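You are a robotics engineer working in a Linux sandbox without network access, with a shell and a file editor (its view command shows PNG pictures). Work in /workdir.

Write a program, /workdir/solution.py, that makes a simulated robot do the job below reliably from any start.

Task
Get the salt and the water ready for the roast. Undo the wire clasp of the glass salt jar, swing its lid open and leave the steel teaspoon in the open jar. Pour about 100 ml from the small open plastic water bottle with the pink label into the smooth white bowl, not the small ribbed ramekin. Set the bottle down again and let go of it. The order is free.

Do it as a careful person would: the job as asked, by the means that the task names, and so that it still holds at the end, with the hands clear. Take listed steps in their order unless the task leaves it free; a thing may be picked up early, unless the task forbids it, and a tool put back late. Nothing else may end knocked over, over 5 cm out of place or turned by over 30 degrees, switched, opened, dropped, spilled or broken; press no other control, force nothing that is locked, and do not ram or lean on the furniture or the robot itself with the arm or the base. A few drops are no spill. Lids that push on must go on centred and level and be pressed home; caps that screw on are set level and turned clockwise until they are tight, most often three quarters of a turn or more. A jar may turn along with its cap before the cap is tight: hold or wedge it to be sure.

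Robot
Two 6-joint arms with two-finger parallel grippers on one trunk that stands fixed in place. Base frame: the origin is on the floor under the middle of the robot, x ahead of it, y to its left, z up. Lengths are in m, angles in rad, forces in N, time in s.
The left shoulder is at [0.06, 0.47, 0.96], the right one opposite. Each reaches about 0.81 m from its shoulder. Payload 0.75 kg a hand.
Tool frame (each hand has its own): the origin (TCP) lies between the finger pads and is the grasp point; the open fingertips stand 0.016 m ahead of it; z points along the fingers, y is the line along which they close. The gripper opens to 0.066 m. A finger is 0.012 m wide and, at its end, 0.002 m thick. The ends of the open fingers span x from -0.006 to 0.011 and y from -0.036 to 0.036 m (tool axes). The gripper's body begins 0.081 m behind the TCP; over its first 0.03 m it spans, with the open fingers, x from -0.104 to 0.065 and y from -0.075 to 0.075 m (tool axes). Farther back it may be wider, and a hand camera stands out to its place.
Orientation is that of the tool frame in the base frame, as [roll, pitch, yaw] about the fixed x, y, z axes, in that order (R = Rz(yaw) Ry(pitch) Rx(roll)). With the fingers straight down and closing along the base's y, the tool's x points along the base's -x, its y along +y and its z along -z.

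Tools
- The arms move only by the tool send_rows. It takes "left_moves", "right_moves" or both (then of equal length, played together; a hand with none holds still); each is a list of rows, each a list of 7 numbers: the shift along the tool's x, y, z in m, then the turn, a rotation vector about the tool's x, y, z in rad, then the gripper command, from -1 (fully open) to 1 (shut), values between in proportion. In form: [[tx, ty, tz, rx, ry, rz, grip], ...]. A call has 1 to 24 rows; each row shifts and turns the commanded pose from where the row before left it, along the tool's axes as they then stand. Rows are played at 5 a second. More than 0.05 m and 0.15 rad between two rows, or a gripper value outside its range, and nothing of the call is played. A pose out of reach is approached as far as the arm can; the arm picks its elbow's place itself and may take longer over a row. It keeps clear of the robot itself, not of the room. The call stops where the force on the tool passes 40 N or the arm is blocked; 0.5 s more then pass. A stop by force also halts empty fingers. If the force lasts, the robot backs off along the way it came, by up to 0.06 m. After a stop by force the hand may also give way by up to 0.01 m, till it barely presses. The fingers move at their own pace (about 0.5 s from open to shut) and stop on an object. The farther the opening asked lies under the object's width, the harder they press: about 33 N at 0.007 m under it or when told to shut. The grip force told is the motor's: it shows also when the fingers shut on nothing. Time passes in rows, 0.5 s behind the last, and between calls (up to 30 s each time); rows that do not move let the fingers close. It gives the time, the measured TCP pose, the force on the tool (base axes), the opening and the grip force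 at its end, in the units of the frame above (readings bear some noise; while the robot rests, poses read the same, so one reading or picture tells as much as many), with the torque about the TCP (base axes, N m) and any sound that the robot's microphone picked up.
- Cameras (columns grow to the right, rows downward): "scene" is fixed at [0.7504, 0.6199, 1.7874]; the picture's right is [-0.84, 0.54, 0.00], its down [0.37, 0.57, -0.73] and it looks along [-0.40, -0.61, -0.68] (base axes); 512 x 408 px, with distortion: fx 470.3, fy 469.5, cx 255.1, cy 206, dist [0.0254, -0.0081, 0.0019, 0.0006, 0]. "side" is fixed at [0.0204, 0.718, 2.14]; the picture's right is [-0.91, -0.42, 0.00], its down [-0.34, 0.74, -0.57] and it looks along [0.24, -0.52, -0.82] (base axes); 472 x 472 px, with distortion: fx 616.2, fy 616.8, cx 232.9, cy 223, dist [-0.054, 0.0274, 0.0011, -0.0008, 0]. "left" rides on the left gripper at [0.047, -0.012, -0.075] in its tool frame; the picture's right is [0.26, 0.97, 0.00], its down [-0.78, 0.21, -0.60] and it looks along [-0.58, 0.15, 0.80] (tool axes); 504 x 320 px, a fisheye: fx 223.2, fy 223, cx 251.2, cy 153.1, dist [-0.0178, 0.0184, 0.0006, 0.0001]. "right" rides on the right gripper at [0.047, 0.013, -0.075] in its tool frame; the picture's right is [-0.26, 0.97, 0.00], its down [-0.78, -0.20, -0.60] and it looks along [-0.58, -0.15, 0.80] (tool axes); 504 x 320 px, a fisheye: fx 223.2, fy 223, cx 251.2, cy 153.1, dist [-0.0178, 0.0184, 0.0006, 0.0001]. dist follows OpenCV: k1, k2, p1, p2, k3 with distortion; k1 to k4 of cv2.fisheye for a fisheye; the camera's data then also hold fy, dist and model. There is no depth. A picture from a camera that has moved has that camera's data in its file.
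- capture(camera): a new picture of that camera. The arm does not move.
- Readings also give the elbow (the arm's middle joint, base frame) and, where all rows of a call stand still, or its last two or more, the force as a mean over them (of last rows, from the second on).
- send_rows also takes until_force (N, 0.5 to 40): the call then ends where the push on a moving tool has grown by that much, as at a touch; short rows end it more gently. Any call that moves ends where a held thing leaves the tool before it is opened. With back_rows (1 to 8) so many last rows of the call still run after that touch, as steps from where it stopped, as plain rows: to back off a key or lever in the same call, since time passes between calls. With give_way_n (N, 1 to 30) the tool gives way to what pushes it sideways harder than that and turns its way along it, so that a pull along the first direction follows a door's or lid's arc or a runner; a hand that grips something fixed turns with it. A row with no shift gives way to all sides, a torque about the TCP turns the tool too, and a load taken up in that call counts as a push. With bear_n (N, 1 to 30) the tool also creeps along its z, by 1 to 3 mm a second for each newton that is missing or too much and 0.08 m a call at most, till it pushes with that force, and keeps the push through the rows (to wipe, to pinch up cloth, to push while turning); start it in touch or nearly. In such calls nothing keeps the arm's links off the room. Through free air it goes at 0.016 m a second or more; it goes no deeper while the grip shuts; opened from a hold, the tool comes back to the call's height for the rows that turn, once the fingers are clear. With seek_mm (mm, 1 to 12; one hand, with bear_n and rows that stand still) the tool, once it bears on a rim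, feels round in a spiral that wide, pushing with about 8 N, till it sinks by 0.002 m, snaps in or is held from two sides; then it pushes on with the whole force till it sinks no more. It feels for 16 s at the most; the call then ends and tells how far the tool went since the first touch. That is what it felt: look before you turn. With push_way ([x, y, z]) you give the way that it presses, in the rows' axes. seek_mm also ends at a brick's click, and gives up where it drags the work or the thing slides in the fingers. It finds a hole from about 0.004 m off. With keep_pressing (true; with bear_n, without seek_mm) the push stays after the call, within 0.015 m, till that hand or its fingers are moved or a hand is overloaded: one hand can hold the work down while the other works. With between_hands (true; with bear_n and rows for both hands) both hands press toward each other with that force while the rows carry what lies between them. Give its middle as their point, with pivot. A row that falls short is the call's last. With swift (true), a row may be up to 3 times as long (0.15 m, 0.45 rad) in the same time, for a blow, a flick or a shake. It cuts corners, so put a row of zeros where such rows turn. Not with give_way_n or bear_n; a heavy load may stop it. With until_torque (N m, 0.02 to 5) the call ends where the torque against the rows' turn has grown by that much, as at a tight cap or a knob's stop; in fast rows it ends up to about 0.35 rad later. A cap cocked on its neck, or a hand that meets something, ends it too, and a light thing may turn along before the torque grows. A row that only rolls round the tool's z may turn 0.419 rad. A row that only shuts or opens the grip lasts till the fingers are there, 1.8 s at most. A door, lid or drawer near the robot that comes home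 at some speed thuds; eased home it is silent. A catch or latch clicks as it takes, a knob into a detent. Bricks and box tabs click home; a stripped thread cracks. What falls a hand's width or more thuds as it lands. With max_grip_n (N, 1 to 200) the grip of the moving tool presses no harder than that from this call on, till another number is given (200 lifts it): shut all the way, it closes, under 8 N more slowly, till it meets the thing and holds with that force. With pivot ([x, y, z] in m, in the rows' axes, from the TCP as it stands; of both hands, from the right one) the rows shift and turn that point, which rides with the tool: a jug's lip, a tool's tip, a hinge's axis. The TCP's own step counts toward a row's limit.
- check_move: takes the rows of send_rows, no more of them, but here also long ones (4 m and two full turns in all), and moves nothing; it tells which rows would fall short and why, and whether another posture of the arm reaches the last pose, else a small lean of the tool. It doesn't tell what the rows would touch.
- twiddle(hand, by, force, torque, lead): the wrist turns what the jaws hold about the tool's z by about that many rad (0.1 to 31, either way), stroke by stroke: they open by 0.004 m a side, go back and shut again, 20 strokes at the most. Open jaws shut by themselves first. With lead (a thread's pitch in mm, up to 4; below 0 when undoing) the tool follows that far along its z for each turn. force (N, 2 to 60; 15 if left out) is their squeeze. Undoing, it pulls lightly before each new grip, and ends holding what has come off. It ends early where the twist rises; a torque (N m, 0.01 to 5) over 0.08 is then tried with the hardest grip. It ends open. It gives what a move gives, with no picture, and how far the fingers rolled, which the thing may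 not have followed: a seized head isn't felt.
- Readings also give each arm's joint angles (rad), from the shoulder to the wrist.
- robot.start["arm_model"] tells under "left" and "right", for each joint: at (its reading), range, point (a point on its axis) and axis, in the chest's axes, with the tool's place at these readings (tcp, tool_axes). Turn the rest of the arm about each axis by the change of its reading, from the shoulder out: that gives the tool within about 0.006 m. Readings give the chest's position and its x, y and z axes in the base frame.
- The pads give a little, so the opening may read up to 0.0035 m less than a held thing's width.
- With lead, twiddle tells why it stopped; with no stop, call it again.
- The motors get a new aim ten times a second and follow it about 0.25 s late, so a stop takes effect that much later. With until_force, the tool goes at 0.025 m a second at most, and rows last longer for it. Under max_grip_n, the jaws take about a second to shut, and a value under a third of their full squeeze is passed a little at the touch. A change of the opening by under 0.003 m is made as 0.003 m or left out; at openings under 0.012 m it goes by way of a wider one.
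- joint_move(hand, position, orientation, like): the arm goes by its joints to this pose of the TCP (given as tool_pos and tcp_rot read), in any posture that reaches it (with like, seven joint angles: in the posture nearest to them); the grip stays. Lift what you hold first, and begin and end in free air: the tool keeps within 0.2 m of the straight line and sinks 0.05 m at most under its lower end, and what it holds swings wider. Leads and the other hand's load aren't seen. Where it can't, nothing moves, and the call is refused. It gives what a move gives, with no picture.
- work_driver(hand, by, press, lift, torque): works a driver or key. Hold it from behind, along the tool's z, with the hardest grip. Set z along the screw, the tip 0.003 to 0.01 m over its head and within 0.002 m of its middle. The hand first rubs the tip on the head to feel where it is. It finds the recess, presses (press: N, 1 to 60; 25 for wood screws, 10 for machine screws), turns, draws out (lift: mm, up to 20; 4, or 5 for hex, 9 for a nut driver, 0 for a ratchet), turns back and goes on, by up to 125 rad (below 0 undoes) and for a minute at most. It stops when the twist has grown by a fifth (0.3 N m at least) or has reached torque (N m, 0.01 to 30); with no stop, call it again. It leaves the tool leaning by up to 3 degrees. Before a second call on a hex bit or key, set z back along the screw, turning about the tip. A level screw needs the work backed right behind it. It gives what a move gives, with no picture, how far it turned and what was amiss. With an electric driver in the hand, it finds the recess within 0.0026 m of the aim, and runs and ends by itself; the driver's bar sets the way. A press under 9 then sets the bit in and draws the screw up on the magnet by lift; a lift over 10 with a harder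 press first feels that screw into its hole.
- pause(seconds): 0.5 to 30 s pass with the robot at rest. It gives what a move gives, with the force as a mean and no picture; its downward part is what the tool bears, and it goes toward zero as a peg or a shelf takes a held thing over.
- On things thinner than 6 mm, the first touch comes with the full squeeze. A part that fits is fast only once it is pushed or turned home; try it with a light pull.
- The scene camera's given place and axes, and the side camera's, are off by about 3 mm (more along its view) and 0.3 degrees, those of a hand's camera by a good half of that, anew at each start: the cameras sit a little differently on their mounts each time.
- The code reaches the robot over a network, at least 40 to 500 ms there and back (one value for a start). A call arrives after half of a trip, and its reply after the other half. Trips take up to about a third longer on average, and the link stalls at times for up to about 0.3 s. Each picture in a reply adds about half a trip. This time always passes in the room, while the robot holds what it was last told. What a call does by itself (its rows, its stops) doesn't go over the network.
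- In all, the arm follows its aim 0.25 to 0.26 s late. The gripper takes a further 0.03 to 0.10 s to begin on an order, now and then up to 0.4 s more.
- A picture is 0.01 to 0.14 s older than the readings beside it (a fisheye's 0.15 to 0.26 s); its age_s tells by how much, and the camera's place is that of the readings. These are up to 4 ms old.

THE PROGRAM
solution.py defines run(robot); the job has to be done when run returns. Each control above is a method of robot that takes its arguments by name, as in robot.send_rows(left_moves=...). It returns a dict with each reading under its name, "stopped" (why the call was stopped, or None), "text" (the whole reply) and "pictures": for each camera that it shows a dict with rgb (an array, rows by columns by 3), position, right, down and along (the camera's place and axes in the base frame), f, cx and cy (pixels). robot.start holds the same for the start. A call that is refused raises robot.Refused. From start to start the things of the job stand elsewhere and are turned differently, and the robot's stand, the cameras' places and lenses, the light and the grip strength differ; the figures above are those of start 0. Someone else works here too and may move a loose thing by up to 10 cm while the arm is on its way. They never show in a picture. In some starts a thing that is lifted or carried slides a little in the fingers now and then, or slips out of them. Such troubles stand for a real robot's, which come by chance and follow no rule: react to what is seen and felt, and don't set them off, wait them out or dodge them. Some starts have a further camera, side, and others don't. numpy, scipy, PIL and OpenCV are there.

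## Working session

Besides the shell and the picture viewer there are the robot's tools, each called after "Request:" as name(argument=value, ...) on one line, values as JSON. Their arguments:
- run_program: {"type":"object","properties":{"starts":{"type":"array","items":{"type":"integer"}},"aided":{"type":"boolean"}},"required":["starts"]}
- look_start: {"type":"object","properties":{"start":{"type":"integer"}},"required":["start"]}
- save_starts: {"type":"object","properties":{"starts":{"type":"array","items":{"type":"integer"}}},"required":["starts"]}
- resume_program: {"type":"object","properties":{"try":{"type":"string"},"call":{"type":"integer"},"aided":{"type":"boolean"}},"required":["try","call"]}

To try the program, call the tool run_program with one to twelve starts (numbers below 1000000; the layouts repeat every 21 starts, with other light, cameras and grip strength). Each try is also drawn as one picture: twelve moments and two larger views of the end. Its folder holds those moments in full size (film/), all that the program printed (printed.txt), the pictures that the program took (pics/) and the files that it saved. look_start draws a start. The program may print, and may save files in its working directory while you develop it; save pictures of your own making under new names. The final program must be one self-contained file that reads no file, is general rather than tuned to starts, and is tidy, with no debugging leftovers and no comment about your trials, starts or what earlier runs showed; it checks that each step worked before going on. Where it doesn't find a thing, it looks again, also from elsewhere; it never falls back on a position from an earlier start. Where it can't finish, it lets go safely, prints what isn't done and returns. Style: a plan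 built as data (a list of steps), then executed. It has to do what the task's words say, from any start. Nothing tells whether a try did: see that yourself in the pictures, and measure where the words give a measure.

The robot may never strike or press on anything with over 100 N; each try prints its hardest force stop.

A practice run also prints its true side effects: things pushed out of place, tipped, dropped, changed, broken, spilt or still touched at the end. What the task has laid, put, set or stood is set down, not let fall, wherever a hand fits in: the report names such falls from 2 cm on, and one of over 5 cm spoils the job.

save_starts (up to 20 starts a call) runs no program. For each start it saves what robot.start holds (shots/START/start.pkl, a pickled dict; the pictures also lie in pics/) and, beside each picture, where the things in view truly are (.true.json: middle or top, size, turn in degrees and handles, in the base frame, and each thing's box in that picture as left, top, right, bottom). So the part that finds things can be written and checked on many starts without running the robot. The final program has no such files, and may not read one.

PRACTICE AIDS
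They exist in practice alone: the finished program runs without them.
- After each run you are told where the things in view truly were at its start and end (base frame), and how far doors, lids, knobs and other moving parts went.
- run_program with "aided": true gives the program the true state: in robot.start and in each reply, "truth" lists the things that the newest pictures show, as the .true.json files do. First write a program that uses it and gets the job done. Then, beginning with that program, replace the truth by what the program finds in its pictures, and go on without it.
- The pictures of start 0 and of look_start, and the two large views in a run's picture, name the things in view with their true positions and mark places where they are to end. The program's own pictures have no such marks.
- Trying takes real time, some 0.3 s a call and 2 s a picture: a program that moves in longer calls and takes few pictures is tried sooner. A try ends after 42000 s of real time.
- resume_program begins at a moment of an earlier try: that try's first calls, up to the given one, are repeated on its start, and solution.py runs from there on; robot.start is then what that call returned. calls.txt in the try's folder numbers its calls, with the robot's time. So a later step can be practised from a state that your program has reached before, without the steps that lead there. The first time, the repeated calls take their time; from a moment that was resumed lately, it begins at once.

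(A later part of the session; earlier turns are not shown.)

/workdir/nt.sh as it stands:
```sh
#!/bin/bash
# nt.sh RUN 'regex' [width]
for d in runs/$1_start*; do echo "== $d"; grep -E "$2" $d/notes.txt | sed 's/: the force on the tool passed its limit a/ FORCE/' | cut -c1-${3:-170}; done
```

```bash
cd /workdir && cat src/g_plan.py src/h_job.py
```

```text
# ---------------------------------------------------------------- choosing how to do each move

Plan = collections.namedtuple("Plan", "cost path how")
NO_PLAN = Plan(np.inf, None, None)


def cheapest(options, judge):
    """The best plan. Options are (cost, how), and judge(how) adds the cost of the arm's way."""
    best = NO_PLAN
    for cost, how in sorted(options, key=lambda option: option[0]):
        if cost >= best.cost - 0.05:
            break
        more, path = judge(how)
        if cost + more < best.cost:
            best = Plan(cost + more, path, how)
    return best


def degrees(*values):
    return np.radians(values)


class Jar:
    """The jar's place and the bearing of its clasp. Its own axes have x toward the clasp."""

    def __init__(self, place, yaw):
        self.place, self.yaw, self.axes = place, yaw, rot_z(yaw)

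    def point(self, local):
        return self.place + np.asarray(local) @ self.axes.T

    def tool(self, tip, axes, spot=FINGERTIP):
        """The pose that puts a spot of the tool at tip, with tip and axes given in the jar's axes."""
        return self.point(tip - axes @ spot), self.axes @ axes

    def furnish(self, room, clasp, lid):
        """Enter the jar in the room, with its clasp and its lid swung out by these angles."""
        loop = self.point(CLASP_PIVOT + np.outer([0.3, 0.65, 1], rot_y(clasp) @ (CLASP_TOP - CLASP_PIVOT)))
        plate = np.vstack([circle((0, 0), 0.037, -0.006, 12), [[0, 0, -0.006], [0.049, 0, -0.006]]])
        plate = self.point(LID_HINGE + (plate - LID_HINGE) @ rot_y(-lid).T)
        room.things["jar"] = (posts(circle(self.place, 0.042, 0, 24), 0.007, self.place[2] + MOUTH[2]) if lid
                              else posts(self.place, JAR_RADIUS - 0.001, self.place[2]))
        room.things["clasp"] = posts(loop, CLASP_HALF_WIDTH, loop[:, 2] + 0.003, loop[:, 2] - 0.01)
        room.things["lid"] = posts(plate, 0.011, plate[:, 2] + 0.008, plate[:, 2] - 0.012)


CLASP_DOWN, LID_OPEN = np.radians(125), np.radians(125)
SPREAD_GAPS = (0.014, 0.024, 0.034)


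AT_THE_JAR = {"jar": -0.003, "clasp": ANY, "lid": ANY}


def over_clasp(lean, slant, roll):
    """Tool axes, in the jar's axes, with the hand slanted to one side and leaning in over the lid."""
    return rot([slant, 0, 0]) @ rot_y(-lean) @ tilted(0, 0, roll)


LID_EDGE = np.vstack([circle((0, 0), LID_RADIUS, z, 72) for z in (LID_TOP, LID_TOP - 0.007)])
LID_NOSE = np.array([[x, y, -0.0075] for x in (0.047, 0.051, 0.055) for y in (-0.006, 0, 0.006)])
CLASP_INSIDE = np.linspace(*np.swapaxes(CLASP_WIRES, 0, 1), 7).reshape(-1, 3) - [0.0014, 0, 0]


@functools.cache
def wedge_seat(*how):
    """Where the shut fingertips best go between lid and clasp, in the jar's axes, and the cost of a poor hold."""
    axes = over_clasp(*how)

    def meet(points, tips, outward):
        """The room between the wedge and the points, and how far its face overlaps the near ones."""
        x, y, z = np.moveaxis((points - tips[:, None]) @ axes + FINGERTIP * [1, 0, 0], -1, 0)
        overlap = np.minimum(-z, np.minimum(x + 0.001 - 0.36 * z, 0.0095 - 0.19 * z - x))
        aside = (y * np.sign(axes[0, 1]) * outward if outward else np.abs(y)) - 0.002 + 0.36 * np.minimum(z, 0)
        return np.maximum(aside, -overlap).min(1), np.where(aside < 0.008, overlap, -1).max(1)

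    def score(tips):
        rooms, overlaps = zip(meet(LID_EDGE, tips, -1), meet(CLASP_INSIDE, tips, 1), meet(LID_NOSE, tips, 0))
        room, overlap = np.min(rooms, 0), np.min(overlaps[:2], 0)
        return 500 * (np.minimum(overlap, 0.006) + room) + 2000 * np.minimum(room, 0.001) - 20 * np.abs(tips[:, 1])

    seat, value = climb(score, [0.053, 0, 0], [0.006, 0.012, 0.008], 7, 3)
    return seat, 1.5 * max(6 - value, 0)


def spread_poses(jar, *how):
    """Ways of the fingertips: shut in between lid and clasp, outward as they open, and shut again and off."""
    axes, seat = over_clasp(*how), wedge_seat(*how)[0]
    outward, entry = axes[:, 1] * np.sign(axes[0, 1]), seat - 0.014 * axes[:, 2]
    wedge = [entry + 0.03 * UP, entry, seat]
    spread = [seat + outward * (gap / 2 - 0.001) for gap in SPREAD_GAPS]
    off = [tip + 0.006 * outward for tip in wedge[::-1]]
    return [[jar.tool(tip, axes) for tip in way] for way in (wedge, spread, off)]


def plan_spread(room, side, jar):
    def judge(how):
        wedge, spread, off = spread_poses(jar, *how)
        return room.judge(side, [wedge[0], wedge[-1], spread[-1], off[-1]], gap=0.0, touch={**AT_THE_JAR, "jar": ANY})

    hows = itertools.product(degrees(*range(-20, 41, 5)), degrees(*range(-90, 91, 10)), degrees(-90, 90))
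    return cheapest([(wedge_seat(*how)[1] + 0.3 * how[1] ** 2, how) for how in hows], judge)


def sweep_poses(jar, begin, lean, slant, roll, end):
    """The way of the shut fingertips round the clasp's pivot, between these angles."""
    axes = over_clasp(lean, slant, roll)
    arc = [CLASP_PIVOT + rot_y(a) @ [0, 0.005 * np.sin(slant), 0.038] for a in np.linspace(begin, end, 6)]
    off = arc[-1] + rot_y(end) @ [-0.012, 0, 0.004]
    return [jar.tool(tip, axes) for tip in (arc[0] + 0.03 * UP, *arc, off, off - 0.03 * axes[:, 2] + 0.015 * UP)]


def plan_sweep(room, side, jar, begin):
    return cheapest([(((lean + 0.15) / 0.8) ** 2 + 0.3 * slant**2 + 2 * (2.36 - end), (begin, lean, slant, roll, end))
                     for lean in degrees(*range(-30, 51, 10)) for slant in degrees(*range(-75, 76, 15))
                     for roll in degrees(0, -90, 90, 180) for end in degrees(135, 120, 105, 90)],
                    lambda how: room.judge(side, sweep_poses(jar, *how), gap=0.0, touch={**AT_THE_JAR, "jar": 0.001}))


HOOK_GAP, NOSE_UNDERSIDE = 0.035, -0.0115


def hook_poses(jar, turn, tilt, roll, share):
    """Ways of the open fingers: the lower one in under the lid's nose, round the hinge, and off.

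    The hand comes from turn aside of the front, and turns by this share of the lid's angle.
    """
    axes = tilted(np.pi + turn, tilt, roll)
    pad = FINGERTIP + [0, -np.sign(axes[2, 1]) * HOOK_GAP / 2, 0]
    side = np.sin(turn)
    tip = np.array([0.052 + 0.005 * abs(side) + 0.02 * max(abs(turn) - 1.5, 0), -0.009 * side,
                    NOSE_UNDERSIDE - (0.007 + 0.009 * abs(side)) / np.tan(tilt)])
    under = tip - 0.005 * UP
    enter = [jar.tool(under - axes[:, 2] * back, axes, pad) for back in (0.04, 0.018, 0.0)]
    end = np.radians(105 + 8 * share)
    lift = [jar.tool(LID_HINGE + rot_y(-a) @ (tip - LID_HINGE), rot_y(-a * share) @ axes, pad)
            for a in np.linspace(0, end, 9)]
    p, last = lift[-1]
    off = jar.axes @ rot_y(-LID_OPEN)[:, 0] * 0.012 * share
    return enter, lift, [(p + off - last[:, 2] * back, last) for back in (0.005, 0.04)]


def plan_hook(room, side, jar):
    def judge(how):
        enter, lift, leave = hook_poses(jar, *how)
        return room.judge(side, [enter[0], enter[-1], *lift[1:], leave[-1]], gap=HOOK_GAP, touch=AT_THE_JAR)

    return cheapest([(((tilt - 1.3) / 0.35) ** 2 + 1.5 * (1 - share) + 0.5 * abs(abs(turn) - 1.2) + 3 * max(abs(turn) - 1.45, 0),
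                      (turn, tilt, roll, share))
                     for turn in degrees(*range(-110, 111, 10)) for tilt in degrees(55, 65, 75, 85)
                     for roll in degrees(-90, 90) for share in (1, 0.75, 0.5, 0.25, 0)], judge)


GRIP_TILTS = degrees(64, 70, 76)
STEEPEST_POUR, BOTTLE_MASS = np.radians(98), 0.2


def bottle_posts(foot):
    return np.vstack([posts(foot, LABEL_RADIUS, TABLE + 0.125), posts(foot, 0.018, TABLE + MOUTH_Z)])


def bottle_balls(held):
    heights, radii = np.array([0.018, 0.045, 0.075, 0.105, 0.135, 0.155]), [0.032, 0.031, 0.031, 0.03, 0.02, 0.015]
    return np.column_stack([held.foot + np.outer(heights, held.axis), radii])


def held_at(tilt):
    up = tilted(0, tilt)[2]
    return Held(np.array([0.004, 0, 0.002]) - GRIP_HEIGHT * up, up)


def holding(held, foot, axes):
    """The tool's pose that puts the held bottle at foot with these axes: z up the bottle, x away from the hand."""
    ahead = unit([0, 0, 1] - held.axis * held.axis[2])
    tool = axes @ np.array([ahead, np.cross(held.axis, ahead), held.axis])
    return foot - tool @ held.foot, tool


def bottle_poses(held, foot, azimuth):
    """The hand before the standing bottle, round it, and with the bottle raised."""
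    p, axes = holding(held, foot, rot_z(azimuth))
    return [(p - 0.065 * axes[:, 2], axes), (p, axes), (p + 0.05 * UP, axes)]


def plan_bottle(room, side, foot, held):
    """How to take the bottle from this place, or to set it down there."""
    straight = bearing(foot - SHOULDER[side])
    return cheapest([(0.3 * abs(turn), straight + turn) for turn in degrees(*range(-120, 121, 10))],
                    lambda azimuth: room.judge(side, bottle_poses(held, foot, azimuth), BOTTLE_MASS, touch={"bottle": ANY}))


def pour_pose(held, bowl, how, tilt):
    """The bottle tilted toward the bowl, its mouth short of the middle and its side just over the rim."""
    azimuth, spin, short, lift = how
    axes = rot_z(azimuth) @ rot_y(tilt) @ rot_z(spin)
    middle = bowl - heading(azimuth) * (MOUTH_Z - GRIP_HEIGHT + short) + (0.044 + lift + 0.045 * np.cos(tilt) ** 2) * UP
    return holding(held, middle - GRIP_HEIGHT * axes[:, 2], axes)


def plan_pour(room, side, bowl, held):
    def judge(how):
        poses = [pour_pose(held, bowl, how, tilt) for tilt in np.linspace(0, STEEPEST_POUR, 7)]
        return room.judge(side, poses, BOTTLE_MASS * 0.6, gap=0.056, load=bottle_balls(held),
                          touch={"bowl": 0.008, "bottle": ANY})

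    return cheapest([(0.6 * (np.pi / 2 - abs(spin)) + 40 * (short - 0.015) + 40 * lift, (azimuth, spin, short, lift))
                     for azimuth in degrees(*range(0, 360, 10)) for spin in degrees(-90, -70, -50, 50, 70, 90)
                     for short in (0.015, 0.03) for lift in (0, 0.015, 0.035)], judge)


SPOON_GRIP, SPOON_GAP, LET_GO_GAP = np.array([-0.031, 0, 0.008]), 0.026, 0.016
JAR_FLOOR = -0.137  # from the jar's place; the spoon sinks through the salt down to it


def pinch_poses(spoon, pitch, cant, roll):
    """The hand over the spoon's handle and round it, with the fingertips just off the counter."""
    axes = rot_z(spoon[3]) @ rot([cant, 0, 0]) @ tilted(0, pitch, roll)
    tip = spoon[:3] + rot_z(spoon[3]) @ SPOON_GRIP + axes[:, 2] * 0.005
    p = tip - axes @ FINGERTIP
    p = p + axes[:, 2] / axes[2, 2] * (spoon[2] + 0.001 - placed(finger_balls(0.008), p, axes)[:, 2].min())
    return [(p - 0.03 * axes[:, 2] + 0.015 * UP, axes), (p, axes), (p + 0.06 * UP, axes)]


def spoon_in_hand(spoon, pose):
    """The spoon's tip and its axes (x toward the tip) in tool axes."""
    p, axes = pose
    return (spoon[:3] + rot_z(spoon[3]) @ SPOON[-1] - p) @ axes, axes.T @ rot_z(spoon[3])


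def spoon_balls(grip):
    tip, axes = grip
    return np.column_stack([tip - np.outer([0.012, 0.028, 0.055, 0.085, 0.11, 0.135], axes[:, 0]),
                            [0.012, 0.015, 0.006, 0.006, 0.006, 0.006]])


def stand_poses(grip, jar, azimuth, lean, spin, short):
    """The spoon over the jar's mouth, and this far short of its floor with the tip leaning toward the azimuth."""
    tip, axes = grip
    tool = rot_z(azimuth) @ rot_y(np.pi - lean) @ rot_z(spin) @ rot_y(-np.pi / 2) @ axes.T
    over = jar.point(MOUTH + 0.025 * UP) + heading(azimuth) * 0.02 * np.tan(lean)
    down = jar.point([0, 0, JAR_FLOOR + short]) + heading(azimuth) * 0.052 * np.tan(lean)
    poses = [(spot - tool @ tip, tool) for spot in (over, 0.2 * over + 0.8 * down, down)]
    return poses, (poses[-1][0] - 0.035 * tool[:, 2] + 0.015 * UP, tool)


STANDS = [(1.5 * abs(lean - 0.4) + 0.1 * abs(spin) + 50 * (short - 0.016), (azimuth, lean, spin, short))
          for azimuth in degrees(*range(0, 360, 24)) for lean in degrees(8, 16, 23)
          for spin in degrees(*range(-180, 180, 20)) for short in (0.016, 0.026, 0.036, 0.046)]


def plan_stand(room, side, jar, grip):
    def judge(how):
        way, off = stand_poses(grip, jar, *how)
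        if not postures(side, *way[0]) or apart(placed(finger_balls(LET_GO_GAP), *way[-1]), room.things["jar"]) < 0.004:
            return np.inf, None
        cost, path = room.judge(side, [way[0], way[-1], off], gap=LET_GO_GAP, touch={"jar": 0.004})
        if path and room.clearance(side, path[:2], 0.006, spoon_balls(grip), {"jar": ANY}).min() < 0.006:
            return np.inf, None
        return cost, path

    return cheapest(STANDS, judge)


PINCHES = [(0.8 * (pitch - 0.2) ** 2 + (cant / 0.35) ** 2, (pitch, cant, roll))
           for pitch in degrees(*range(-40, 41, 10)) for cant in degrees(0, -10, 10, -20, 20, -30, 30)
           for roll in (0, np.pi)]


def judge_pinch(room, side, spoon, how):
    return room.judge(side, pinch_poses(spoon, *how), gap=SPOON_GAP, touch={"counter": ANY, "jar": 0.005})


def plan_pinch(room, side, spoon, sequel):
    """How to take the spoon. sequel(how) is the cost of what the arm is to do with it then."""
    def judge(how):
        cost, path = judge_pinch(room, side, spoon, how)
        return (cost + sequel(how), path) if path else (cost, path)

    return cheapest(PINCHES, judge)


def then_standing(room, side, jar):
    @functools.cache
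    def cost(pitch, roll):
        spoon = np.zeros(4)
        return plan_stand(room, side, jar, spoon_in_hand(spoon, pinch_poses(spoon, pitch, 0, roll)[1])).cost

    return lambda how: cost(how[0], how[2])


def then_laying(room, side, place):
    return lambda how: judge_pinch(room, side, place, how)[0]


# ---------------------------------------------------------------- keeping track of things

# Places of the right hand's TCP over the counter, with the bearing and the tilt of its fingers.
SURVEY = [((0.30, -0.36, 1.18), 55, 10), ((0.38, -0.30, 1.18), 75, 25), ((0.40, -0.16, 1.18), 70, 25),
          ((0.33, -0.20, 1.23), 45, 20), ((0.32, -0.08, 1.18), 30, 15), ((0.20, -0.08, 1.20), 10, 30),
          ((0.20, -0.22, 1.17), 35, 15), ((0.22, -0.34, 1.22), 25, 35)]

# For each thing: its height, how it is found and fitted, the least fit, and from where it is best seen.
Kind = collections.namedtuple("Kind", "z votes fit enough aim distance directions")
KINDS = {
    "bottle": Kind(TABLE, bottle_votes, fit_bottle, 0.27, 0.1, 0.22, [(42, -40), (42, 40)]),
    "bowl": Kind(BOWL_TOP, bowl_votes, fit_bowl, 0.22, -0.01, 0.27, [(55, -30), (55, 30)]),
    "jar": Kind(LID_RING_Z, jar_votes, fit_jar, 0.22, -0.005, 0.18, [(65, -100), (88, 0), (65, 100), (65, 0)]),
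    "spoon": Kind(TABLE, None, fit_spoon, 0.2, 0.005, 0.2, [(55, -60), (80, 0), (55, 60)]),
}


def other(side):
    return "left" if side == "right" else "right"


def need(plan, what):
    if plan.path is None:
        raise Trouble(f"there is no free way to {what}")
    return plan


class Job:
    """The arms, and what is known of the things on the counter."""

    def __init__(self, robot):
        self.robot, self.room = robot, Room()
        self.arms = {side: Arm(robot, side) for side in SHOULDER}
        self.arm = self.arms["left"]
        self.overview = []
        self.places = {}
        self.jar_yaw, self.clasp, self.lid = None, 0.0, 0.0
        self.studied = None  # the side of the arm whose close views of the jar still hold
        self.load = None  # the name of what the working hand holds
        self.held = None  # and how it sits there
        self.pinch = None  # how the spoon was last taken
        self.sighted = {}  # where and how clearly the scene camera last saw things
        self.home, self.squeeze = None, 0.0  # where the bottle stood, and how firmly it has to be held
        self.full = self.poured = None  # millilitres in the bottle at first, and in the bowl

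    @property
    def jar(self):
        return Jar(self.places["jar"], self.jar_yaw)

    def put(self, name, place):
        self.places[name] = place
        if name == "bottle":
            self.room.things[name] = bottle_posts(place)
        elif name == "bowl":
            self.room.things[name] = posts(place, BOWL_RADIUS, place[2])
        elif name == "jar" and self.jar_yaw is None:
            self.room.things[name] = posts(place, 0.064, place[2] + 0.015)
        elif name == "jar":
            self.jar.furnish(self.room, self.clasp, self.lid)

    def hand(self):
        """What the working hand fills of the room."""
        if self.load == "bottle":
            return dict(gap=0.056, load=bottle_balls(self.held))
        if self.load == "spoon":
            return dict(gap=0.006, load=spoon_balls(self.held))
        return {}

    def go(self, q):
        upright = self.held.axis if self.load == "bottle" else None
        for stop in self.room.route(self.arm.side, self.arm.joints(), q, upright, **self.hand()):
            self.arm.swing(stop)

    def park(self):
        if np.abs(self.arm.joints() - PARKED).max() > 0.15:
            self.go(PARKED)

    def use(self, side):
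        """Make this arm the working one, with the other out of the way."""
        if side != self.arm.side:
            self.park()
            self.arm = self.arms[side]
        return self.arm

    def fixed_views(self):
        return [View(self.robot.capture(camera=name)["pictures"][name], name)
                for name in ("scene", "side") if name in self.robot.start["pictures"]]

    def survey(self):
        """Pictures of the counter from high up, from the working hand."""
        arm, views = self.arm, []
        mirror = 1 if arm.side == "right" else -1
        for p, azimuth, tilt in SURVEY:
            axes = tilted(np.radians(azimuth) * mirror, np.radians(tilt))
            self.go(posture_near(arm.side, np.multiply(p, [1, mirror, 1]), axes, arm.joints(), 0.03))
            views.append(arm.look())
        return views

    def search(self, name, views, within=None):
        """Find a thing in the views, anywhere or within some way of its last place."""
        near = None if within is None else self.places[name]
        if name == "spoon":
            place, _ = find_spoon(views, near, within)
        else:
            votes = open_jar_votes if name == "jar" and self.lid else KINDS[name].votes
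            place = at_height(best_cell(pooled(views, votes), near, within)[0], KINDS[name].z)
        self.put(name, place)

    def keep_track(self):
        """Ask the scene camera what has been moved since it last looked. Returns the names."""
        view, moved = View(self.robot.capture(camera="scene")["pictures"]["scene"], "scene"), []
        for name in ("bottle", "bowl", "jar"):
            if name == self.load or name == "jar" and self.lid:
                continue
            votes, place = KINDS[name].votes(view)[0], self.places[name]
            last, clearly = self.sighted.get(name) or best_cell(votes, place, 0.025)
            (_, still), (now, best) = best_cell(votes, last, 0.012), best_cell(votes, last, 0.125)
            if best > max(1.5 * still, 0.65 * clearly, 0.2):
                note("MOVED", name, last, now, still, best, clearly)
                self.put(name, place + at_height(now - last, 0))
                last = now
                moved.append(name)
                self.studied = None if name == "jar" else self.studied
            self.sighted[name] = last, max(clearly, still)
        return moved

    def views_of(self, target, distance, directions, turn=0.0):
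        """Pictures of a point from these elevations and bearings, in degrees from the arm's own side."""
        arm, views = self.arm, []
        for elevation, azimuth in np.radians(directions):
            q = self.room.viewpoint(arm.side, arm.joints(), target, distance, elevation,
                                    bearing(SHOULDER[arm.side] - target) + azimuth + turn, **self.hand())
            if q is not None:
                self.go(q)
                views.append(arm.look())
        return views

    def locate(self, name):
        """Fit a thing in close views from the working hand, seeking it ever wider. Returns the views."""
        kind = KINDS[name]
        self.arm.set_grip(OPEN)
        for within, turn in ((0.13, 0.0), (0.25, 0.4), (None, -0.4), (0.13, 0.0)):
            self.keep_track()
            views = self.views_of(self.places[name][:3] + kind.aim * UP, kind.distance, kind.directions, turn)
            if views:
                place, score = kind.fit(views, np.r_[self.places[name][:2], kind.z, self.places[name][3:]])
                note("locate", name, place, score)
                if score > kind.enough:
                    self.put(name, place)
                    return views
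            if turn or not views:
                views += self.survey()
                self.park()
            self.search(name, views + self.fixed_views(), within)
        raise Trouble(f"the {name} is not to be seen")

    def back_off(self):
        """Draw the hand straight away from what it is at, by the freest way."""
        arm = self.arm
        p, axes = arm.pose()
        ways = []
        for up, back in ((0.06, 0.0), (0.04, 0.04), (0.01, 0.06), (0.03, 0.015)):
            try:
                path = arm.path_through([(p + up * UP - back * axes[:, 2], axes)], 0.012)
                ways.append((np.minimum(self.room.clearance(arm.side, path, **self.hand()), 0.03).mean(), len(ways), path))
            except Trouble:
                continue
        if ways:
            arm.play(max(ways)[2])


def look_round(job):
    """Calibrate both arms and find everything on the counter."""
    for side in job.arms:
        job.use(side)
    job.park()
    fixed, own = job.fixed_views(), {}
    for side, arm in job.arms.items():
        job.use(side)
        own[side] = job.survey()
        calibrate(arm, own[side])
    job.park()
    job.overview = fixed + own["left"] + own["right"]
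    for name in ("jar", "bowl"):
        job.search(name, job.overview)
    for side, arm in job.arms.items():
        arm.offset[0] += waist_error(own[side], fixed, [(KINDS[name].votes, job.places[name]) for name in ("jar", "bowl")])
        for view in own[side]:
            arm.place(view)
    for name in KINDS:
        job.search(name, job.overview)
    job.room.things["tray"] = tray_posts(job.overview)
    job.keep_track()
```

```bash
cd /workdir && cat src/j_jar.py src/k_spoon.py src/l_run.py x3.py x4.py x1.py
```

```text
# ---------------------------------------------------------------- the jar

CLASP_UNDONE, CLASP_CLEAR, LID_STAYS = degrees(40, 95, 95)


def study_clasp(job, views):
    place = job.places["jar"]
    for sure in (job.jar_yaw is not None, False):
        yaw = job.jar_yaw if sure else find_clasp(views, place, job.clasp)
        loop = Jar(place, yaw).point(CLASP_PIVOT + [0.015, 0, 0.015])
        front = np.degrees(wrap(yaw - bearing(SHOULDER[job.arm.side] - loop)))
        views = views + job.views_of(loop, 0.17, [(50, front - 60), (50, front + 60)])
        (yaw, angle), score = fit_clasp(views, place, yaw)
        note("clasp", np.degrees([yaw, angle]), score)
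        if score > 0.16:
            job.jar_yaw, job.clasp, job.lid = yaw, angle, 0.0
            return
    raise Trouble("the clasp is not to be seen")


def study_lid(job, views):
    place = job.places["jar"]
    if job.jar_yaw is not None:
        seal = job.jar.point(LID_HINGE + rot_y(-LID_OPEN) @ (SEAL_MIDDLE - LID_HINGE))
        front = np.degrees(wrap(job.jar_yaw - bearing(SHOULDER[job.arm.side] - seal)))
        views = views + job.views_of(seal, 0.2, [(65, front)])
    (yaw, angle), score = fit_lid(views, place)
    note("lid", np.degrees([yaw, angle]), score)
    if score < 0.12:
        raise Trouble("the lid is not to be seen")
    job.jar_yaw, job.lid = yaw, angle


def study_jar(job):
    """Fit the jar, and its clasp or its open lid, in close views from the working hand."""
    views = job.locate("jar")
    (study_lid if is_open(views, job.places["jar"]) else study_clasp)(job, views)
    job.put("jar", job.places["jar"])
    job.studied = job.arm.side


def best_arm(job, planner):
    """The side whose arm does a move best, and its plan."""
    plans = {side: planner(job.room, side, job.jar) for side in job.arms}
    side = min(plans, key=lambda s: plans[s].cost + 0.3 * (s != job.arm.side))
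    note("arms", {s: (p.cost, p.how) for s, p in plans.items()})
    return side, plans[side]


def go_to_jar(job, planner, what):
    """Bring the arm that does a move best to its beginning. Returns how the move is to be done."""
    side, plan = best_arm(job, planner)
    need(plan, what)
    if side != job.studied:
        job.use(side)
        study_jar(job)
        plan = need(planner(job.room, side, job.jar), what)
    job.go(plan.path[0])
    job.studied = None
    if "jar" in job.keep_track():
        raise Trouble("the jar has been moved")
    return plan.how


def spread_clasp(job):
    """Wedge the shut fingertips between lid and clasp and open them, so that the jar takes no push."""
    how = go_to_jar(job, plan_spread, "reach the clasp")
    arm, (wedge, spread, off) = job.arm, spread_poses(job.jar, *how)
    arm.settle(*wedge[0])
    place, score = fit_shut_jar([arm.look()], job.places["jar"], 0.008)
    note("jar at hand", place, score, place - job.places["jar"])
    if score < 0.15:
        raise Trouble("the jar is no longer where it was seen")
    arm.set_grip(SHUT, 5, max_grip_n=200)
    arm.move(*wedge[1], step=0.01, within=0.0008)
    arm.follow(wedge[2:], step=0.004, rest=2)
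    note("wedged", (arm.pose()[0] - wedge[-1][0]) @ job.jar.axes, arm.read("contact_force"))
    for gap, pose in zip(SPREAD_GAPS, spread):
        arm.grip = opening(gap)
        arm.follow([pose], rest=3)
    note("spread", arm.read("finger_gap"), (arm.pose()[0] - pose[0]) @ job.jar.axes)
    arm.move(*off[0], step=0.012, within=0.005)


def sweep_clasp(job, planner):
    """Push the loose clasp down, out of the lid's way."""
    how = go_to_jar(job, planner, "push the clasp down")
    arm, (above, *arc, off, away) = job.arm, sweep_poses(job.jar, *how)
    arm.settle(*above)
    note("jar at hand", fit_shut_jar([arm.look()], job.places["jar"], 0.008))
    arm.set_grip(SHUT, 5)
    arm.move(*arc[0], step=0.008)
    arm.follow(arc[1:], step=0.005)
    note("swept", (arm.pose()[0] - arc[-1][0]) @ job.jar.axes)
    arm.follow([off, away], step=0.01)


def undo_clasp(job):
    job.use(min(job.arms, key=lambda side: np.linalg.norm(job.places["jar"] - SHOULDER[side])))
    study_jar(job)
    if job.clasp < CLASP_UNDONE:
        spread_clasp(job)
        study_jar(job)
    if job.clasp < CLASP_UNDONE:
        raise Trouble("the clasp is still shut")


def clear_clasp(job):
    """Get the clasp out of the lid's way, where a hand can reach it."""
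    if job.studied is None:
        study_jar(job)
    planner = functools.partial(plan_sweep, begin=job.clasp - 0.45)
    if job.clasp < CLASP_CLEAR and not job.lid and best_arm(job, planner)[1].path:
        sweep_clasp(job, planner)
        study_jar(job)


def hook_lid(job):
    """Lift the lid by its wire nose with the lower finger, till it falls open against the upper one."""
    how = go_to_jar(job, plan_hook, "reach the lid")
    arm, (enter, lift, leave) = job.arm, hook_poses(job.jar, *how)
    arm.settle(*enter[0])
    note("jar at hand", fit_shut_jar([arm.look()], job.places["jar"], 0.008))
    arm.set_grip(opening(HOOK_GAP))
    arm.move(*enter[1], step=0.01, within=0.0008)
    arm.follow(enter[2:], step=0.005)
    note("under", (arm.pose()[0] - enter[-1][0]) @ job.jar.axes, arm.read("contact_force"))
    job.lid = LID_OPEN
    job.put("jar", job.places["jar"])
    arm.follow(lift, step=0.008, turn=0.07, rest=3)
    note("lifted", (arm.pose()[0] - lift[-1][0]) @ job.jar.axes, arm.read("contact_force"))
    arm.follow(leave, step=0.01)


def open_lid(job):
    clear_clasp(job)
    if job.lid < LID_STAYS:
        hook_lid(job)
        study_jar(job)
    if job.lid < LID_STAYS:
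        raise Trouble("the lid has not stayed open")


# ---------------------------------------------------------------- the spoon

SPOON_GAPS, RELAY_COST = (0.002, 0.013), 1.0


def spoon_spots(job):
    """Poses in which the spoon can be laid on the bare counter, well away from other things."""
    others = np.vstack([v for k, v in job.room.things.items() if k != "counter"])
    spots = [spot for spot in bare_spots(job.overview, 0.06)[::2]
             if apart(np.array([[*spot, TABLE + 0.04, 0.07]]), others) > 0.015]
    return [np.r_[spot, TABLE, yaw] for spot in spots for yaw in degrees(*range(0, 360, 45))]


def plan_spoon(job):
    """The arm that stands the spoon in the jar and, where that helps, an arm that first lays it at a better spot."""
    room, spoon = job.room, job.places["spoon"]
    standing = {side: then_standing(room, side, job.jar) for side in job.arms}
    direct = cheapest([(0.2 * (side != job.arm.side), (side, None, None)) for side in job.arms],
                      lambda how: plan_pinch(room, how[0], spoon, standing[how[0]])[:2])
    if direct.cost < RELAY_COST + 0.5:
        return direct
    taking, first = min((plan_pinch(room, side, spoon, lambda how: 0).cost, side) for side in job.arms)
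    least, second = min((min(standing[side](how) for _, how in PINCHES), side) for side in job.arms)
    if direct.cost <= RELAY_COST + taking + least:
        return direct

    def judge(how):
        cost, path, _ = plan_pinch(room, second, how[2], standing[second])
        if path:
            cost += plan_pinch(room, first, spoon, then_laying(room, first, how[2])).cost
        return cost - taking - least, path

    def remoteness(spot):
        return 3 * sum(max(np.linalg.norm(spot[:3] - SHOULDER[side]) - 0.5, 0) for side in (first, second))

    relay = cheapest([(RELAY_COST + taking + least + remoteness(spot) / 2, (second, first, spot))
                      for spot in sorted(spoon_spots(job), key=remoteness)[:160]], judge)
    return min(direct, relay, key=lambda plan: plan.cost)


def check_spoon(job):
    if not SPOON_GAPS[0] < job.arm.read("finger_gap") < SPOON_GAPS[1]:
        raise Trouble("the spoon is not in the fingers")


def take_spoon(job, sequel):
    job.locate("spoon")
    arm, spoon = job.arm, job.places["spoon"]
    plan = need(plan_pinch(job.room, arm.side, spoon, sequel), "take the spoon")
    note("pinch", plan.cost, np.degrees(plan.how))
    job.go(plan.path[0])
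    arm.settle(*pinch_poses(spoon, *plan.how)[0])
    spoon, score = fit_spoon([arm.look()], spoon, 0.006)
    note("spoon at hand", spoon, score, spoon - job.places["spoon"])
    if score < 0.25:
        raise Trouble("the spoon is no longer where it was seen")
    job.put("spoon", spoon)
    _, (p, axes), raised = pinch_poses(spoon, *plan.how)
    arm.set_grip(opening(SPOON_GAP))
    arm.move(p + 0.008 * UP, axes, step=0.01, within=0.0008)
    arm.follow([(p - 0.002 * UP, axes)], step=0.003, rest=2)
    note("down", arm.pose()[0] - p, arm.read("contact_force"))
    arm.set_grip(SHUT, 6, max_grip_n=200)
    note("gap", arm.read("finger_gap"))
    check_spoon(job)
    job.load, job.held, job.pinch = "spoon", spoon_in_hand(spoon, arm.pose()), plan.how
    arm.move(*raised, step=0.01, within=0.005)
    check_spoon(job)


def lay_spoon(job, spot):
    arm = job.arm
    _, path = judge_pinch(job.room, arm.side, spot, job.pinch)
    if path is None:
        raise Trouble("there is no free way to lay the spoon down")
    over, (p, axes), _ = pinch_poses(spot, *job.pinch)
    job.go(path[-1])
    job.put("spoon", spot)
    check_spoon(job)
    arm.move(p + 0.008 * UP, axes, step=0.01)
    arm.follow([(p, axes)], step=0.003, rest=2)
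    arm.set_grip(opening(SPOON_GAP), 4)
    job.load = None
    arm.move(*over, step=0.01, within=0.005)


def lower_spoon(job):
    """Stand the held spoon in the jar, once the jar is seen to be where it was."""
    arm = job.arm
    views = job.views_of(job.jar.point(MOUTH), 0.22, [(75, 0)])
    check_spoon(job)
    note("jar before spoon", views and fit_open_jar(views, job.places["jar"], 0.008), job.places["jar"])
    if views and fit_open_jar(views, job.places["jar"], 0.008)[1] < 0.2:
        raise Trouble("the jar is no longer where it was seen")
    plan = need(plan_stand(job.room, arm.side, job.jar, job.held), "stand the spoon in the jar")
    note("stand", plan.cost, plan.how)
    (over, deep, down), away = stand_poses(job.held, job.jar, *plan.how)
    job.go(plan.path[0])
    arm.settle(*over)
    check_spoon(job)
    arm.move(*deep, step=0.01, within=0.003)
    arm.follow([down], step=0.005, rest=2)
    note("in", arm.pose()[0] - down[0], arm.read("contact_force"))
    arm.set_grip(opening(LET_GO_GAP), 5)
    job.load = None
    arm.move(*away, step=0.01, within=0.005)


def spoon_in_jar(job):
    job.room.things["spoon"] = posts(job.places["jar"], 0.06, job.places["jar"][2] + 0.025)
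    score = leaning_spoon(job.locate("jar"), job.places["jar"])
    note("leaning", score)
    del job.room.things["spoon"]
    return score > 0.33


def stand_spoon(job):
    if job.load == "spoon":
        lay_spoon(job, job.places["spoon"])
    side, helper, spot = need(plan_spoon(job), "take the spoon to the jar").how
    note("spoon plan", side, helper, spot)
    if helper:
        job.use(helper)
        take_spoon(job, then_laying(job.room, helper, spot))
        lay_spoon(job, spot)
    job.use(side)
    if job.studied != side:
        study_jar(job)
    take_spoon(job, then_standing(job.room, side, job.jar))
    lower_spoon(job)
    if not spoon_in_jar(job):
        raise Trouble("the spoon does not show in the jar")


# ---------------------------------------------------------------- the plan

def clear_hands(job):
    set_bottle_down(job)
    if job.load == "spoon":
        lay_spoon(job, job.places["spoon"])
    job.park()


Step = collections.namedtuple("Step", "name do tries needs")
PLAN = [
    Step("look round the counter", look_round, 2, None),
    Step("pour 100 ml of water into the white bowl", pour_water, 4, look_round),
    Step("set the bottle down", set_bottle_down, 3, look_round),
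    Step("undo the clasp", undo_clasp, 4, set_bottle_down),
    Step("swing the lid open", open_lid, 4, undo_clasp),
    Step("leave the teaspoon in the jar", stand_spoon, 5, open_lid),
    Step("take the hands away", clear_hands, 3, None),
]


def recover(job):
    """After trouble: know what the hand still holds, and draw it back."""
    arm, job.studied = job.arm, None
    if job.load and arm.read("finger_gap") < {"bottle": 0.02, "spoon": SPOON_GAPS[0]}[job.load]:
        job.load = None
    if job.load is None:
        arm.set_grip(OPEN if arm.read("finger_gap") > 0.04 else min(arm.grip, opening(SPOON_GAP)))
    job.back_off()


def run(robot):
    job, done = Job(robot), {None}
    for step in PLAN:
        trouble = "an earlier step is not done"
        for _ in range(step.tries if step.needs in done else 0):
            try:
                note("STEP", step.name)
                step.do(job)
                done.add(step.do)
                break
            except (Trouble, robot.Refused) as error:
                trouble = error
                note("TROUBLE", error)
                recover(job)
        if step.do not in done:
            print(f"Not done: {step.name} ({trouble}).")
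PLAN=PLAN[:1]+PLAN[2:]
def probe(job):
    job.use(min(job.arms, key=lambda side: np.linalg.norm(job.places["jar"] - SHOULDER[side])))
    study_jar(job)
    side,plan=best_arm(job,plan_spread)
    if side!=job.arm.side: job.use(side); study_jar(job)
    how=go_to_jar(job,plan_spread,'x'); arm=job.arm; jar=job.jar
    wedge,_,_=spread_poses(jar,*how); arm.settle(*wedge[0]); v=arm.look(); v.tag='at hand'
    note('HOW',np.degrees(how),jar.place,np.degrees(jar.yaw))
    arm.set_grip(SHUT,5,max_grip_n=200)
    out=jar.axes[:,0]
    for dr in (-.004,-.001,.001,.003,.005,.007,.010):
        W=[(p+dr*out,a) for p,a in wedge]
        arm.move(*W[1],step=.01,within=.0008)
        arm.follow(W[2:],step=.004,rest=2)
        p,a=arm.pose()
        note('PROBE %.0f'%(dr*1000),'tip',(p+a@FINGERTIP-jar.place)@jar.axes*1000,'miss',(p-W[-1][0])@jar.axes*1000)
        if dr in(.001,.005): arm.look().tag='wedged'
        arm.follow(W[2:0:-1],step=.006)
    arm.move(*wedge[0],within=.005)
PLAN=PLAN[:1]+[Step('probe',probe,1,None)]
PLAN=PLAN[:3]+PLAN[-1:]
```

```bash
cd /workdir && cat src/i_water.py
```

```text
# ---------------------------------------------------------------- the water

WANTED, NEAR_ENOUGH = 100.0, 7.0
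SQUEEZES = (18.0, 21.0)  # the thin bottle bears little more
BOTTLE_GAPS, LONGEST_SLIDE = (0.044, 0.059), 0.016
READING_TILTS = degrees(25, 35, 45, 55)


def bottle_spots(job):
    """Bare spots for the bottle, each with a cost for standing near the jar, the spoon or the bowl."""
    spots = [at_height(spot, TABLE) for spot in bare_spots(job.overview, 0.042)]
    spoon = job.places["spoon"][:3] + np.outer([-0.055, -0.02, 0.02, 0.055], heading(job.places["spoon"][3]))
    others = np.vstack([v for k, v in job.room.things.items() if k not in ("bottle", "counter")]
                       + [posts(spoon, 0.015, TABLE + 0.2)])
    room = [apart(np.array([[*spot[:2], TABLE + 0.04, LABEL_RADIUS]]), others) for spot in spots]
    return [(20 * max(0.1 - r, 0), spot) for r, spot in zip(room, spots) if r > 0.016]


def plan_water(job):
    """The arm and the tilt of its grip for pouring, and a spot if the other arm is to stand the bottle there first."""
    foot = job.places["bottle"]

    @functools.cache
    def pouring(side, tilt):
        return plan_pour(job.room, side, job.places["bowl"], held_at(tilt)).cost

    @functools.cache
    def taking(side, tilt, *spot):
        return plan_bottle(job.room, side, np.array(spot), held_at(tilt)).cost

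    def judge(how):
        side, tilt, spot = how
        stages = [(side, tilt, *foot)] if spot is None else [
            (other(side), GRIP_TILTS[1], *foot), (other(side), GRIP_TILTS[1], *spot), (side, tilt, *spot)]
        cost = pouring(side, tilt)
        for stage in stages:
            cost += taking(*stage) if cost < np.inf else 0
        return cost, stages

    spots = [(0.0, None)] + [(0.6 + 0.2 * cost + np.linalg.norm(spot - foot), spot) for cost, spot in bottle_spots(job)]
    return cheapest([(cost + abs(tilt - GRIP_TILTS[1]), (side, tilt, spot))
                     for side in job.arms for tilt in GRIP_TILTS for cost, spot in spots], judge)


def see_bottle(job):
    """See how the bottle sits in the hand now. Returns the picture and the fit."""
    view = job.arm.look()
    view.free[:] = 1
    held, score = fit_held(view, job.held)
    note("held", held.foot, held.axis, score)
    if score < 0.25 or job.arm.read("finger_gap") < BOTTLE_GAPS[0]:
        raise Trouble("the bottle has slipped")
    job.held = middle_of([held])
    return view, held


def middle_of(fits):
    """The usual seat of the bottle in these fits, square to the fingers."""
    axis = unit(np.median([held.axis for held in fits], 0) * [1, 0, 1])
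    middle = np.median([held.foot + GRIP_HEIGHT * held.axis for held in fits], 0)
    return Held(middle - GRIP_HEIGHT * axis, axis)


def has_slid(held):
    return -held.foot @ held.axis > GRIP_HEIGHT + LONGEST_SLIDE


def grasp_bottle(job, tilt, squeeze):
    arm, held = job.arm, held_at(tilt)
    job.locate("bottle")
    plan = need(plan_bottle(job.room, arm.side, job.places["bottle"], held), "take the bottle")
    job.go(plan.path[0])
    for stage, reach in ((0, 0.016), (1, 0.006)):
        arm.move(*bottle_poses(held, job.places["bottle"], plan.how)[stage], step=0.012)
        foot, score = fit_bottle([arm.look()], job.places["bottle"], reach)
        note("bottle at hand", stage, foot, score)
        if score < 0.3:
            raise Trouble("the bottle is no longer where it was seen")
        job.put("bottle", foot)
    if job.home is None:
        job.home = foot
    _, (p, axes), raised = bottle_poses(held, foot, plan.how)
    arm.settle(p, axes)
    gap = arm.set_grip(SHUT, 8, max_grip_n=squeeze)
    note("gap", gap, arm.read("grasp_force"))
    if not BOTTLE_GAPS[0] < gap < BOTTLE_GAPS[1]:
        raise Trouble("the fingers have not got the bottle")
    p, axes = arm.pose()
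    job.load, job.held = "bottle", Held((foot - p) @ axes * [1, 0, 1], unit(axes[2] * [1, 0, 1]))
    del job.room.things["bottle"]
    for pose in between(arm.target(), raised, 0.026, 1.0):
        arm.move(*pose, step=0.006, within=0.004)
        if has_slid(see_bottle(job)[1]):
            return False
    if arm.pose()[0][2] < raised[0][2] - 0.02:
        lower_bottle(job, foot - 0.035 * heading(plan.how))
        raise Trouble("the arm cannot lift the bottle so far out")
    return True


def take_bottle(job, side, tilt):
    job.use(side)
    for squeeze in SQUEEZES:
        if grasp_bottle(job, tilt, max(squeeze, job.squeeze)):
            return
        job.squeeze = SQUEEZES[-1]
        lower_bottle(job, job.places["bottle"])
    raise Trouble("the bottle slides in the fingers")


def lower_bottle(job, foot):
    """From just over this spot, set the bottle on the counter, let go and see that it stands."""
    arm = job.arm
    azimuth = bearing(arm.target()[1][:, 2])
    (back, axes), (p, _), _ = bottle_poses(job.held, foot, azimuth)
    arm.follow([(p + 0.006 * UP, axes)], step=0.008)
    arm.learn()
    arm.follow([(p - 0.002 * UP, axes)], step=0.003, rest=2)
    arm.set_grip(OPEN, 5)
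    job.load = None
    job.put("bottle", foot)
    job.sighted.pop("bottle", None)
    arm.move(back, axes, step=0.012, within=0.004)
    foot, score = fit_bottle([arm.look()], foot, 0.016)
    note("stood", foot, score)
    if score < 0.3:
        raise Trouble("the bottle does not stand where it was set down")
    job.put("bottle", foot)


def stand_bottle(job, foot):
    plan = need(plan_bottle(job.room, job.arm.side, foot, job.held), "set the bottle down")
    job.go(plan.path[-1])
    for height in (0.04, 0.02):
        job.arm.move(*holding(job.held, foot + height * UP, rot_z(plan.how)), step=0.012, within=0.003)
        see_bottle(job)
    lower_bottle(job, foot)


def set_bottle_down(job):
    if job.load != "bottle":
        return
    job.keep_track()
    side, spots = job.arm.side, [(0.5 + cost + np.linalg.norm(spot - job.home), spot) for cost, spot in bottle_spots(job)]
    spots.append((0.0, job.home))
    stand_bottle(job, need(cheapest(spots, lambda spot: plan_bottle(job.room, side, spot, job.held)[:2]),
                           "set the bottle down").how)


def fetch_bottle(job):
    """Get the bottle well seated in a hand that can pour from it."""
    if job.load == "bottle":
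        if not has_slid(job.held) and plan_pour(job.room, job.arm.side, job.places["bowl"], job.held).path:
            return
        set_bottle_down(job)
    job.keep_track()
    side, tilt, spot = need(plan_water(job), "take the bottle and pour").how
    note("water plan", side, tilt, spot)
    if spot is not None:
        take_bottle(job, other(side), GRIP_TILTS[1])
        stand_bottle(job, spot)
    job.use(side)
    job.locate("bowl")
    take_bottle(job, side, tilt)


class Pour:
    """The held bottle beside the bowl."""

    def __init__(self, job):
        self.job, self.arm = job, job.arm
        job.keep_track()
        plan = need(plan_pour(job.room, self.arm.side, job.places["bowl"], job.held), "pour")
        note("pour", plan.cost, plan.how, np.min(plan.path, 0)[2])
        job.go(plan.path[0])
        self.how = plan.how
        self.check()

    def check(self):
        if "bowl" in self.job.keep_track():
            raise Trouble("the bowl has been moved")
        if has_slid(self.job.held):
            raise Trouble("the bottle has slid in the fingers")

    def tilt_at(self, axes):
        return np.arccos(np.clip(axes[2] @ self.job.held.axis, -1, 1))

    def tip(self, tilt, **pace):
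        start = self.tilt_at(self.arm.target()[1])
        tilts = np.linspace(start, tilt, 2 + int(abs(tilt - start) / 0.15))[1:]
        stopped = self.arm.follow([pour_pose(self.job.held, self.job.places["bowl"], self.how, t) for t in tilts], **pace)
        if stopped:
            raise Trouble(f"the pouring hand was stopped: {stopped}")

    def measure(self, tilts, least=VOLUMES[0], most=VOLUMES[-1]):
        """The millilitres in the bottle, from its water line at several tilts."""
        lines = []
        for series in (tilts, tilts[::-1] + 0.08, tilts - 0.09):
            seen = []
            for tilt in series:
                self.tip(tilt, rest=4)
                self.arm.learn()
                seen.append(see_bottle(self.job))
            self.job.held = usual = middle_of([held for _, held in seen])
            lines += [water_line(view, usual if abs((held.foot - usual.foot) @ usual.axis) < 0.004 else held, far)
                      for view, held in seen for far in (False, True)]
            volume, margin = water_volume(lines, least, most)
            note("water", volume, margin, [water_volume([line], least, most)[0] for line in lines])
            if margin > 0.07:
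                break
        if margin < 0.02:
            raise Trouble("the water line does not show")
        return volume

    def let_run(self, onset, tilt):
        """Tip slowly from where the water nears the lip, hold, and tip back. Returns the tool's axes when tipped."""
        self.tip(onset - 0.1)
        self.arm.learn()
        self.tip(tilt, turn=0.012)
        axes = self.arm.target()[1]
        self.arm.play([], rest=24)
        note("tipped", np.degrees([tilt, self.tilt_at(self.arm.pose()[1])]))
        self.tip(READING_TILTS[-1])
        return axes


def pour_water(job):
    """Pour in stages, each aimed by the water line that the last one left."""
    fetch_bottle(job)
    pour = Pour(job)
    try:
        left = pour.measure(READING_TILTS)
        job.full = job.full or left
        goal, lag = job.full - WANTED, -0.01
        for _ in range(5):
            if left < goal + NEAR_ENOUGH:
                break
            pour.check()
            tilt = min(tilt_keeping(goal) + lag, STEEPEST_POUR)
            axes = pour.let_run(tilt_keeping(left), tilt)
            left = pour.measure(READING_TILTS[::-1], water_kept(tilt + 0.09), min(left + 8, water_kept(tilt - 0.11)))
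            lag = np.clip(pour.tilt_at(axes) - tilt_keeping(left), -0.07, 0.08)
    finally:
        if job.arm.read("finger_gap") > BOTTLE_GAPS[0]:
            pour.tip(0.0)
    job.poured = job.full - left
    note("POURED", job.full, left, job.poured)
    if job.poured < WANTED - 2 * NEAR_ENOUGH:
        raise Trouble(f"only {job.poured:.0f} ml have run out")
```

```bash
cd /workdir && ./nt.sh 025 'PROBE|HOW|truth clasp' 150 | head -70; cat t50.py t51.py t49.py | head -90
```

```text
== runs/025_start0
0 v0 t0    truth clasp [0]
94 v30 t89 HOW [0 0 -90] [0.3871 -0.1495 1.036] 182.542
101 v30 t99 PROBE -4 tip [44.35 0.4044 4.962] miss [-2.788 0.6813 8.886]
108 v30 t108 PROBE -1 tip [50.69 -0.3873 -4.135] miss [0.2339 -0.3946 -0.1331]
115 v30 t118 PROBE 1 tip [52.36 -0.1928 -1.914] miss [-0.0249 -0.0886 2.059]
123 v31 t127 PROBE 3 tip [53.65 -0.8746 -0.2936] miss [-0.7408 -0.6587 3.651]
130 v31 t136 PROBE 5 tip [53.65 0.3073 -0.8784] miss [-2.675 0.4421 3.086]
138 v32 t145 PROBE 7 tip [54.72 1.05 1.622] miss [-3.512 1.182 5.586]
143 v32 t152 PROBE 10 tip [61.03 -1.072 10.44] miss [-0.0646 -0.5578 14.3]
== runs/025_start28
0 v0 t0    truth clasp [0]
94 v30 t100 HOW [0 30 -90] [0.4172 -0.0612 1.035] 331.458
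101 v30 t111 PROBE -4 tip [49.79 -0.3751 1.516] miss [2.18 -1.887 3.012]
108 v30 t121 PROBE -1 tip [52.19 0.8662 5.936] miss [1.563 -0.9776 7.333]
115 v30 t132 PROBE 1 tip [51.69 2.628 3.717] miss [-0.8423 0.8444 5.133]
123 v31 t142 PROBE 3 tip [53.84 1.41 5.126] miss [-0.7016 -0.3906 6.537]
130 v31 t152 PROBE 5 tip [53.18 0.8155 0.9715] miss [-3.279 -0.8133 2.434]
138 v32 t162 PROBE 7 tip [55.64 0.5838 4.29] miss [-2.85 -1.092 5.738]
145 v32 t172 PROBE 10 tip [65.59 1.916 13.08] miss [3.715 -0.062 14.43]
== runs/025_start40
0 v0 t0    truth clasp [0]
94 v29 t111 HOW [28 50 90] [0.6042 -0.0922 1.035] 356.542
101 v29 t122 PROBE -4 tip [50.78 2.474 11.29] miss [1.276 0.0923 11.1]
108 v29 t132 PROBE -1 tip [54.24 0.394 10.76] miss [1.644 -1.907 10.63]
115 v29 t143 PROBE 1 tip [54.14 -0.9019 14.47] miss [-0.441 -3.231 14.31]
123 v30 t153 PROBE 3 tip [55.9 1.215 10.14] miss [-0.5628 -1.134 10.08]
130 v30 t163 PROBE 5 tip [57.5 1.581 9.884] miss [-0.9504 -0.7606 9.866]
138 v31 t173 PROBE 7 tip [59.25 1.681 11.02] miss [-1.236 -0.6502 10.98]
145 v31 t183 PROBE 10 tip [62.7 3.694 9.996] miss [-0.7615 1.306 9.849]
from t23 import *
for s in range(21):
    room,jar,foot,bowl,sp=world(s); t=time.time(); out='%2d'%s
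    for side in('left','right'):
        p=plan_spread(room,side,jar); out+=' | '+side[0]+f(p,3)
        if p.path: seat,c=wedge_seat(*p.how); out+=' seat %3.0f%3.0f%3.0f c%.1f e%.2f'%(*seat*1000,c,min(q[2] for q in p.path))
    print(out,'%.1fs'%(time.time()-t),flush=True)
from t23 import *
room,jar,foot,bowl,sp=world(1); jar.furnish(room,np.radians(106),LID_OPEN)
V=load('024_start22'); room.things['tray']=tray_posts(V[2:20]); start=V[53].joints; sp=np.array([.511,.1208,.891,.8429])
c,path=judge_pinch(room,'right',sp,degrees(40,-10,180)); print(c,start,path[0])
for q in(start,path[0],PARKED): print({k:round(float(apart(np.concatenate([placed(HAND_BALLS,*forward('right',q)),placed(finger_balls(WIDEST),*forward('right',q))]),v)),3) for k,v in room.things.items()},room.clearance('right',[q]))
print(room.route('right',start,path[0]))
import os
from dv import *
def cases(runs):
  for r in runs:
    V=load(r); L=open(f'runs/{r}/notes.txt').read().split('\n'); pl=None
    for i,l in enumerate(L):
        if 'locate jar' in l: pl=np.array(re.search(r'\[(.*?)\]',l)[1].split(),float)
        elif re.search(r't\d+ clasp \[',l): yaw,ang=np.radians(np.array(re.search(r'\[(.*?)\]',l)[1].split(),float))
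        elif ('jar at hand' in l and any('wedged' in x for x in L[i:i+4])) or 'HOW' in l:
            w=[x for x in L[i:i+4] if 'wedged' in x]
            if abs(ang)<.1: yield r,V[int(l.split()[1][1:])-1],Jar(pl,yaw),(re.search(r'\[(.*?)\]',w[0])[1] if w else '')
side=np.array([0,CLASP_HALF_WIDTH,0])
def wire(view,jar,shifts):
    tot=[]
    for a,b in((CLASP_TOP-.7*side,CLASP_TOP+.7*side),(CLASP_BAR-side,CLASP_BAR+side),(CLASP_TOP+.9*side,CLASP_BAR+side),(CLASP_TOP-.9*side,CLASP_BAR-side),(CLASP_BAR+side,CLASP_PIVOT+side),(CLASP_BAR-side,CLASP_PIVOT-side)):
        A,B=jar.point([a,b]); line=np.linspace(A,B,8)+shifts[:,None]; s=.0022*unit(np.cross(B-A,view.p-A))
        tot.append(np.minimum(change(view,line,line+s),change(view,line,line-s))-change(view,line+s,line-s)/2)
    return np.mean(tot,(0,2))
def arcs(view,jar,shifts):
    h=heading(jar.yaw+np.linspace(-.8,.8,24)); c=jar.place+shifts[:,None]
    return (rise(view,view.shade,c+h*.044,c+h*.046,.15)+rise(view,view.shade,c+h*.038,c+h*.036,.15)).mean(1)/2
if __name__=='__main__':
  for r,v,jar,w in cases(sorted(os.path.basename(d) for d in glob.glob('runs/018*')+glob.glob('runs/02[45]*') if os.path.exists(d+'/views.pkl'))):
    ray=unit(jar.point(CLASP_BAR)-v.p); e1=unit(jar.axes[:,0]-ray*(ray@jar.axes[:,0])); E=np.array([e1,np.cross(ray,e1)]); out='%-12s ray%5.2f'%(r,ray@jar.axes[:,0])
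    for f in(wire,arcs,lambda v,j,s:ring_score([v],j.place+s,.001),lambda v,j,s:wire(v,j,s)+arcs(v,j,s)):
        g,sc=climb(lambda g:f(v,jar,g@E),[0,0],[.006,.006],13,3); out+=' |%5.1f%5.1f  %.2f'%(*g*1000,sc)
    print(out,' wedge',w)
```

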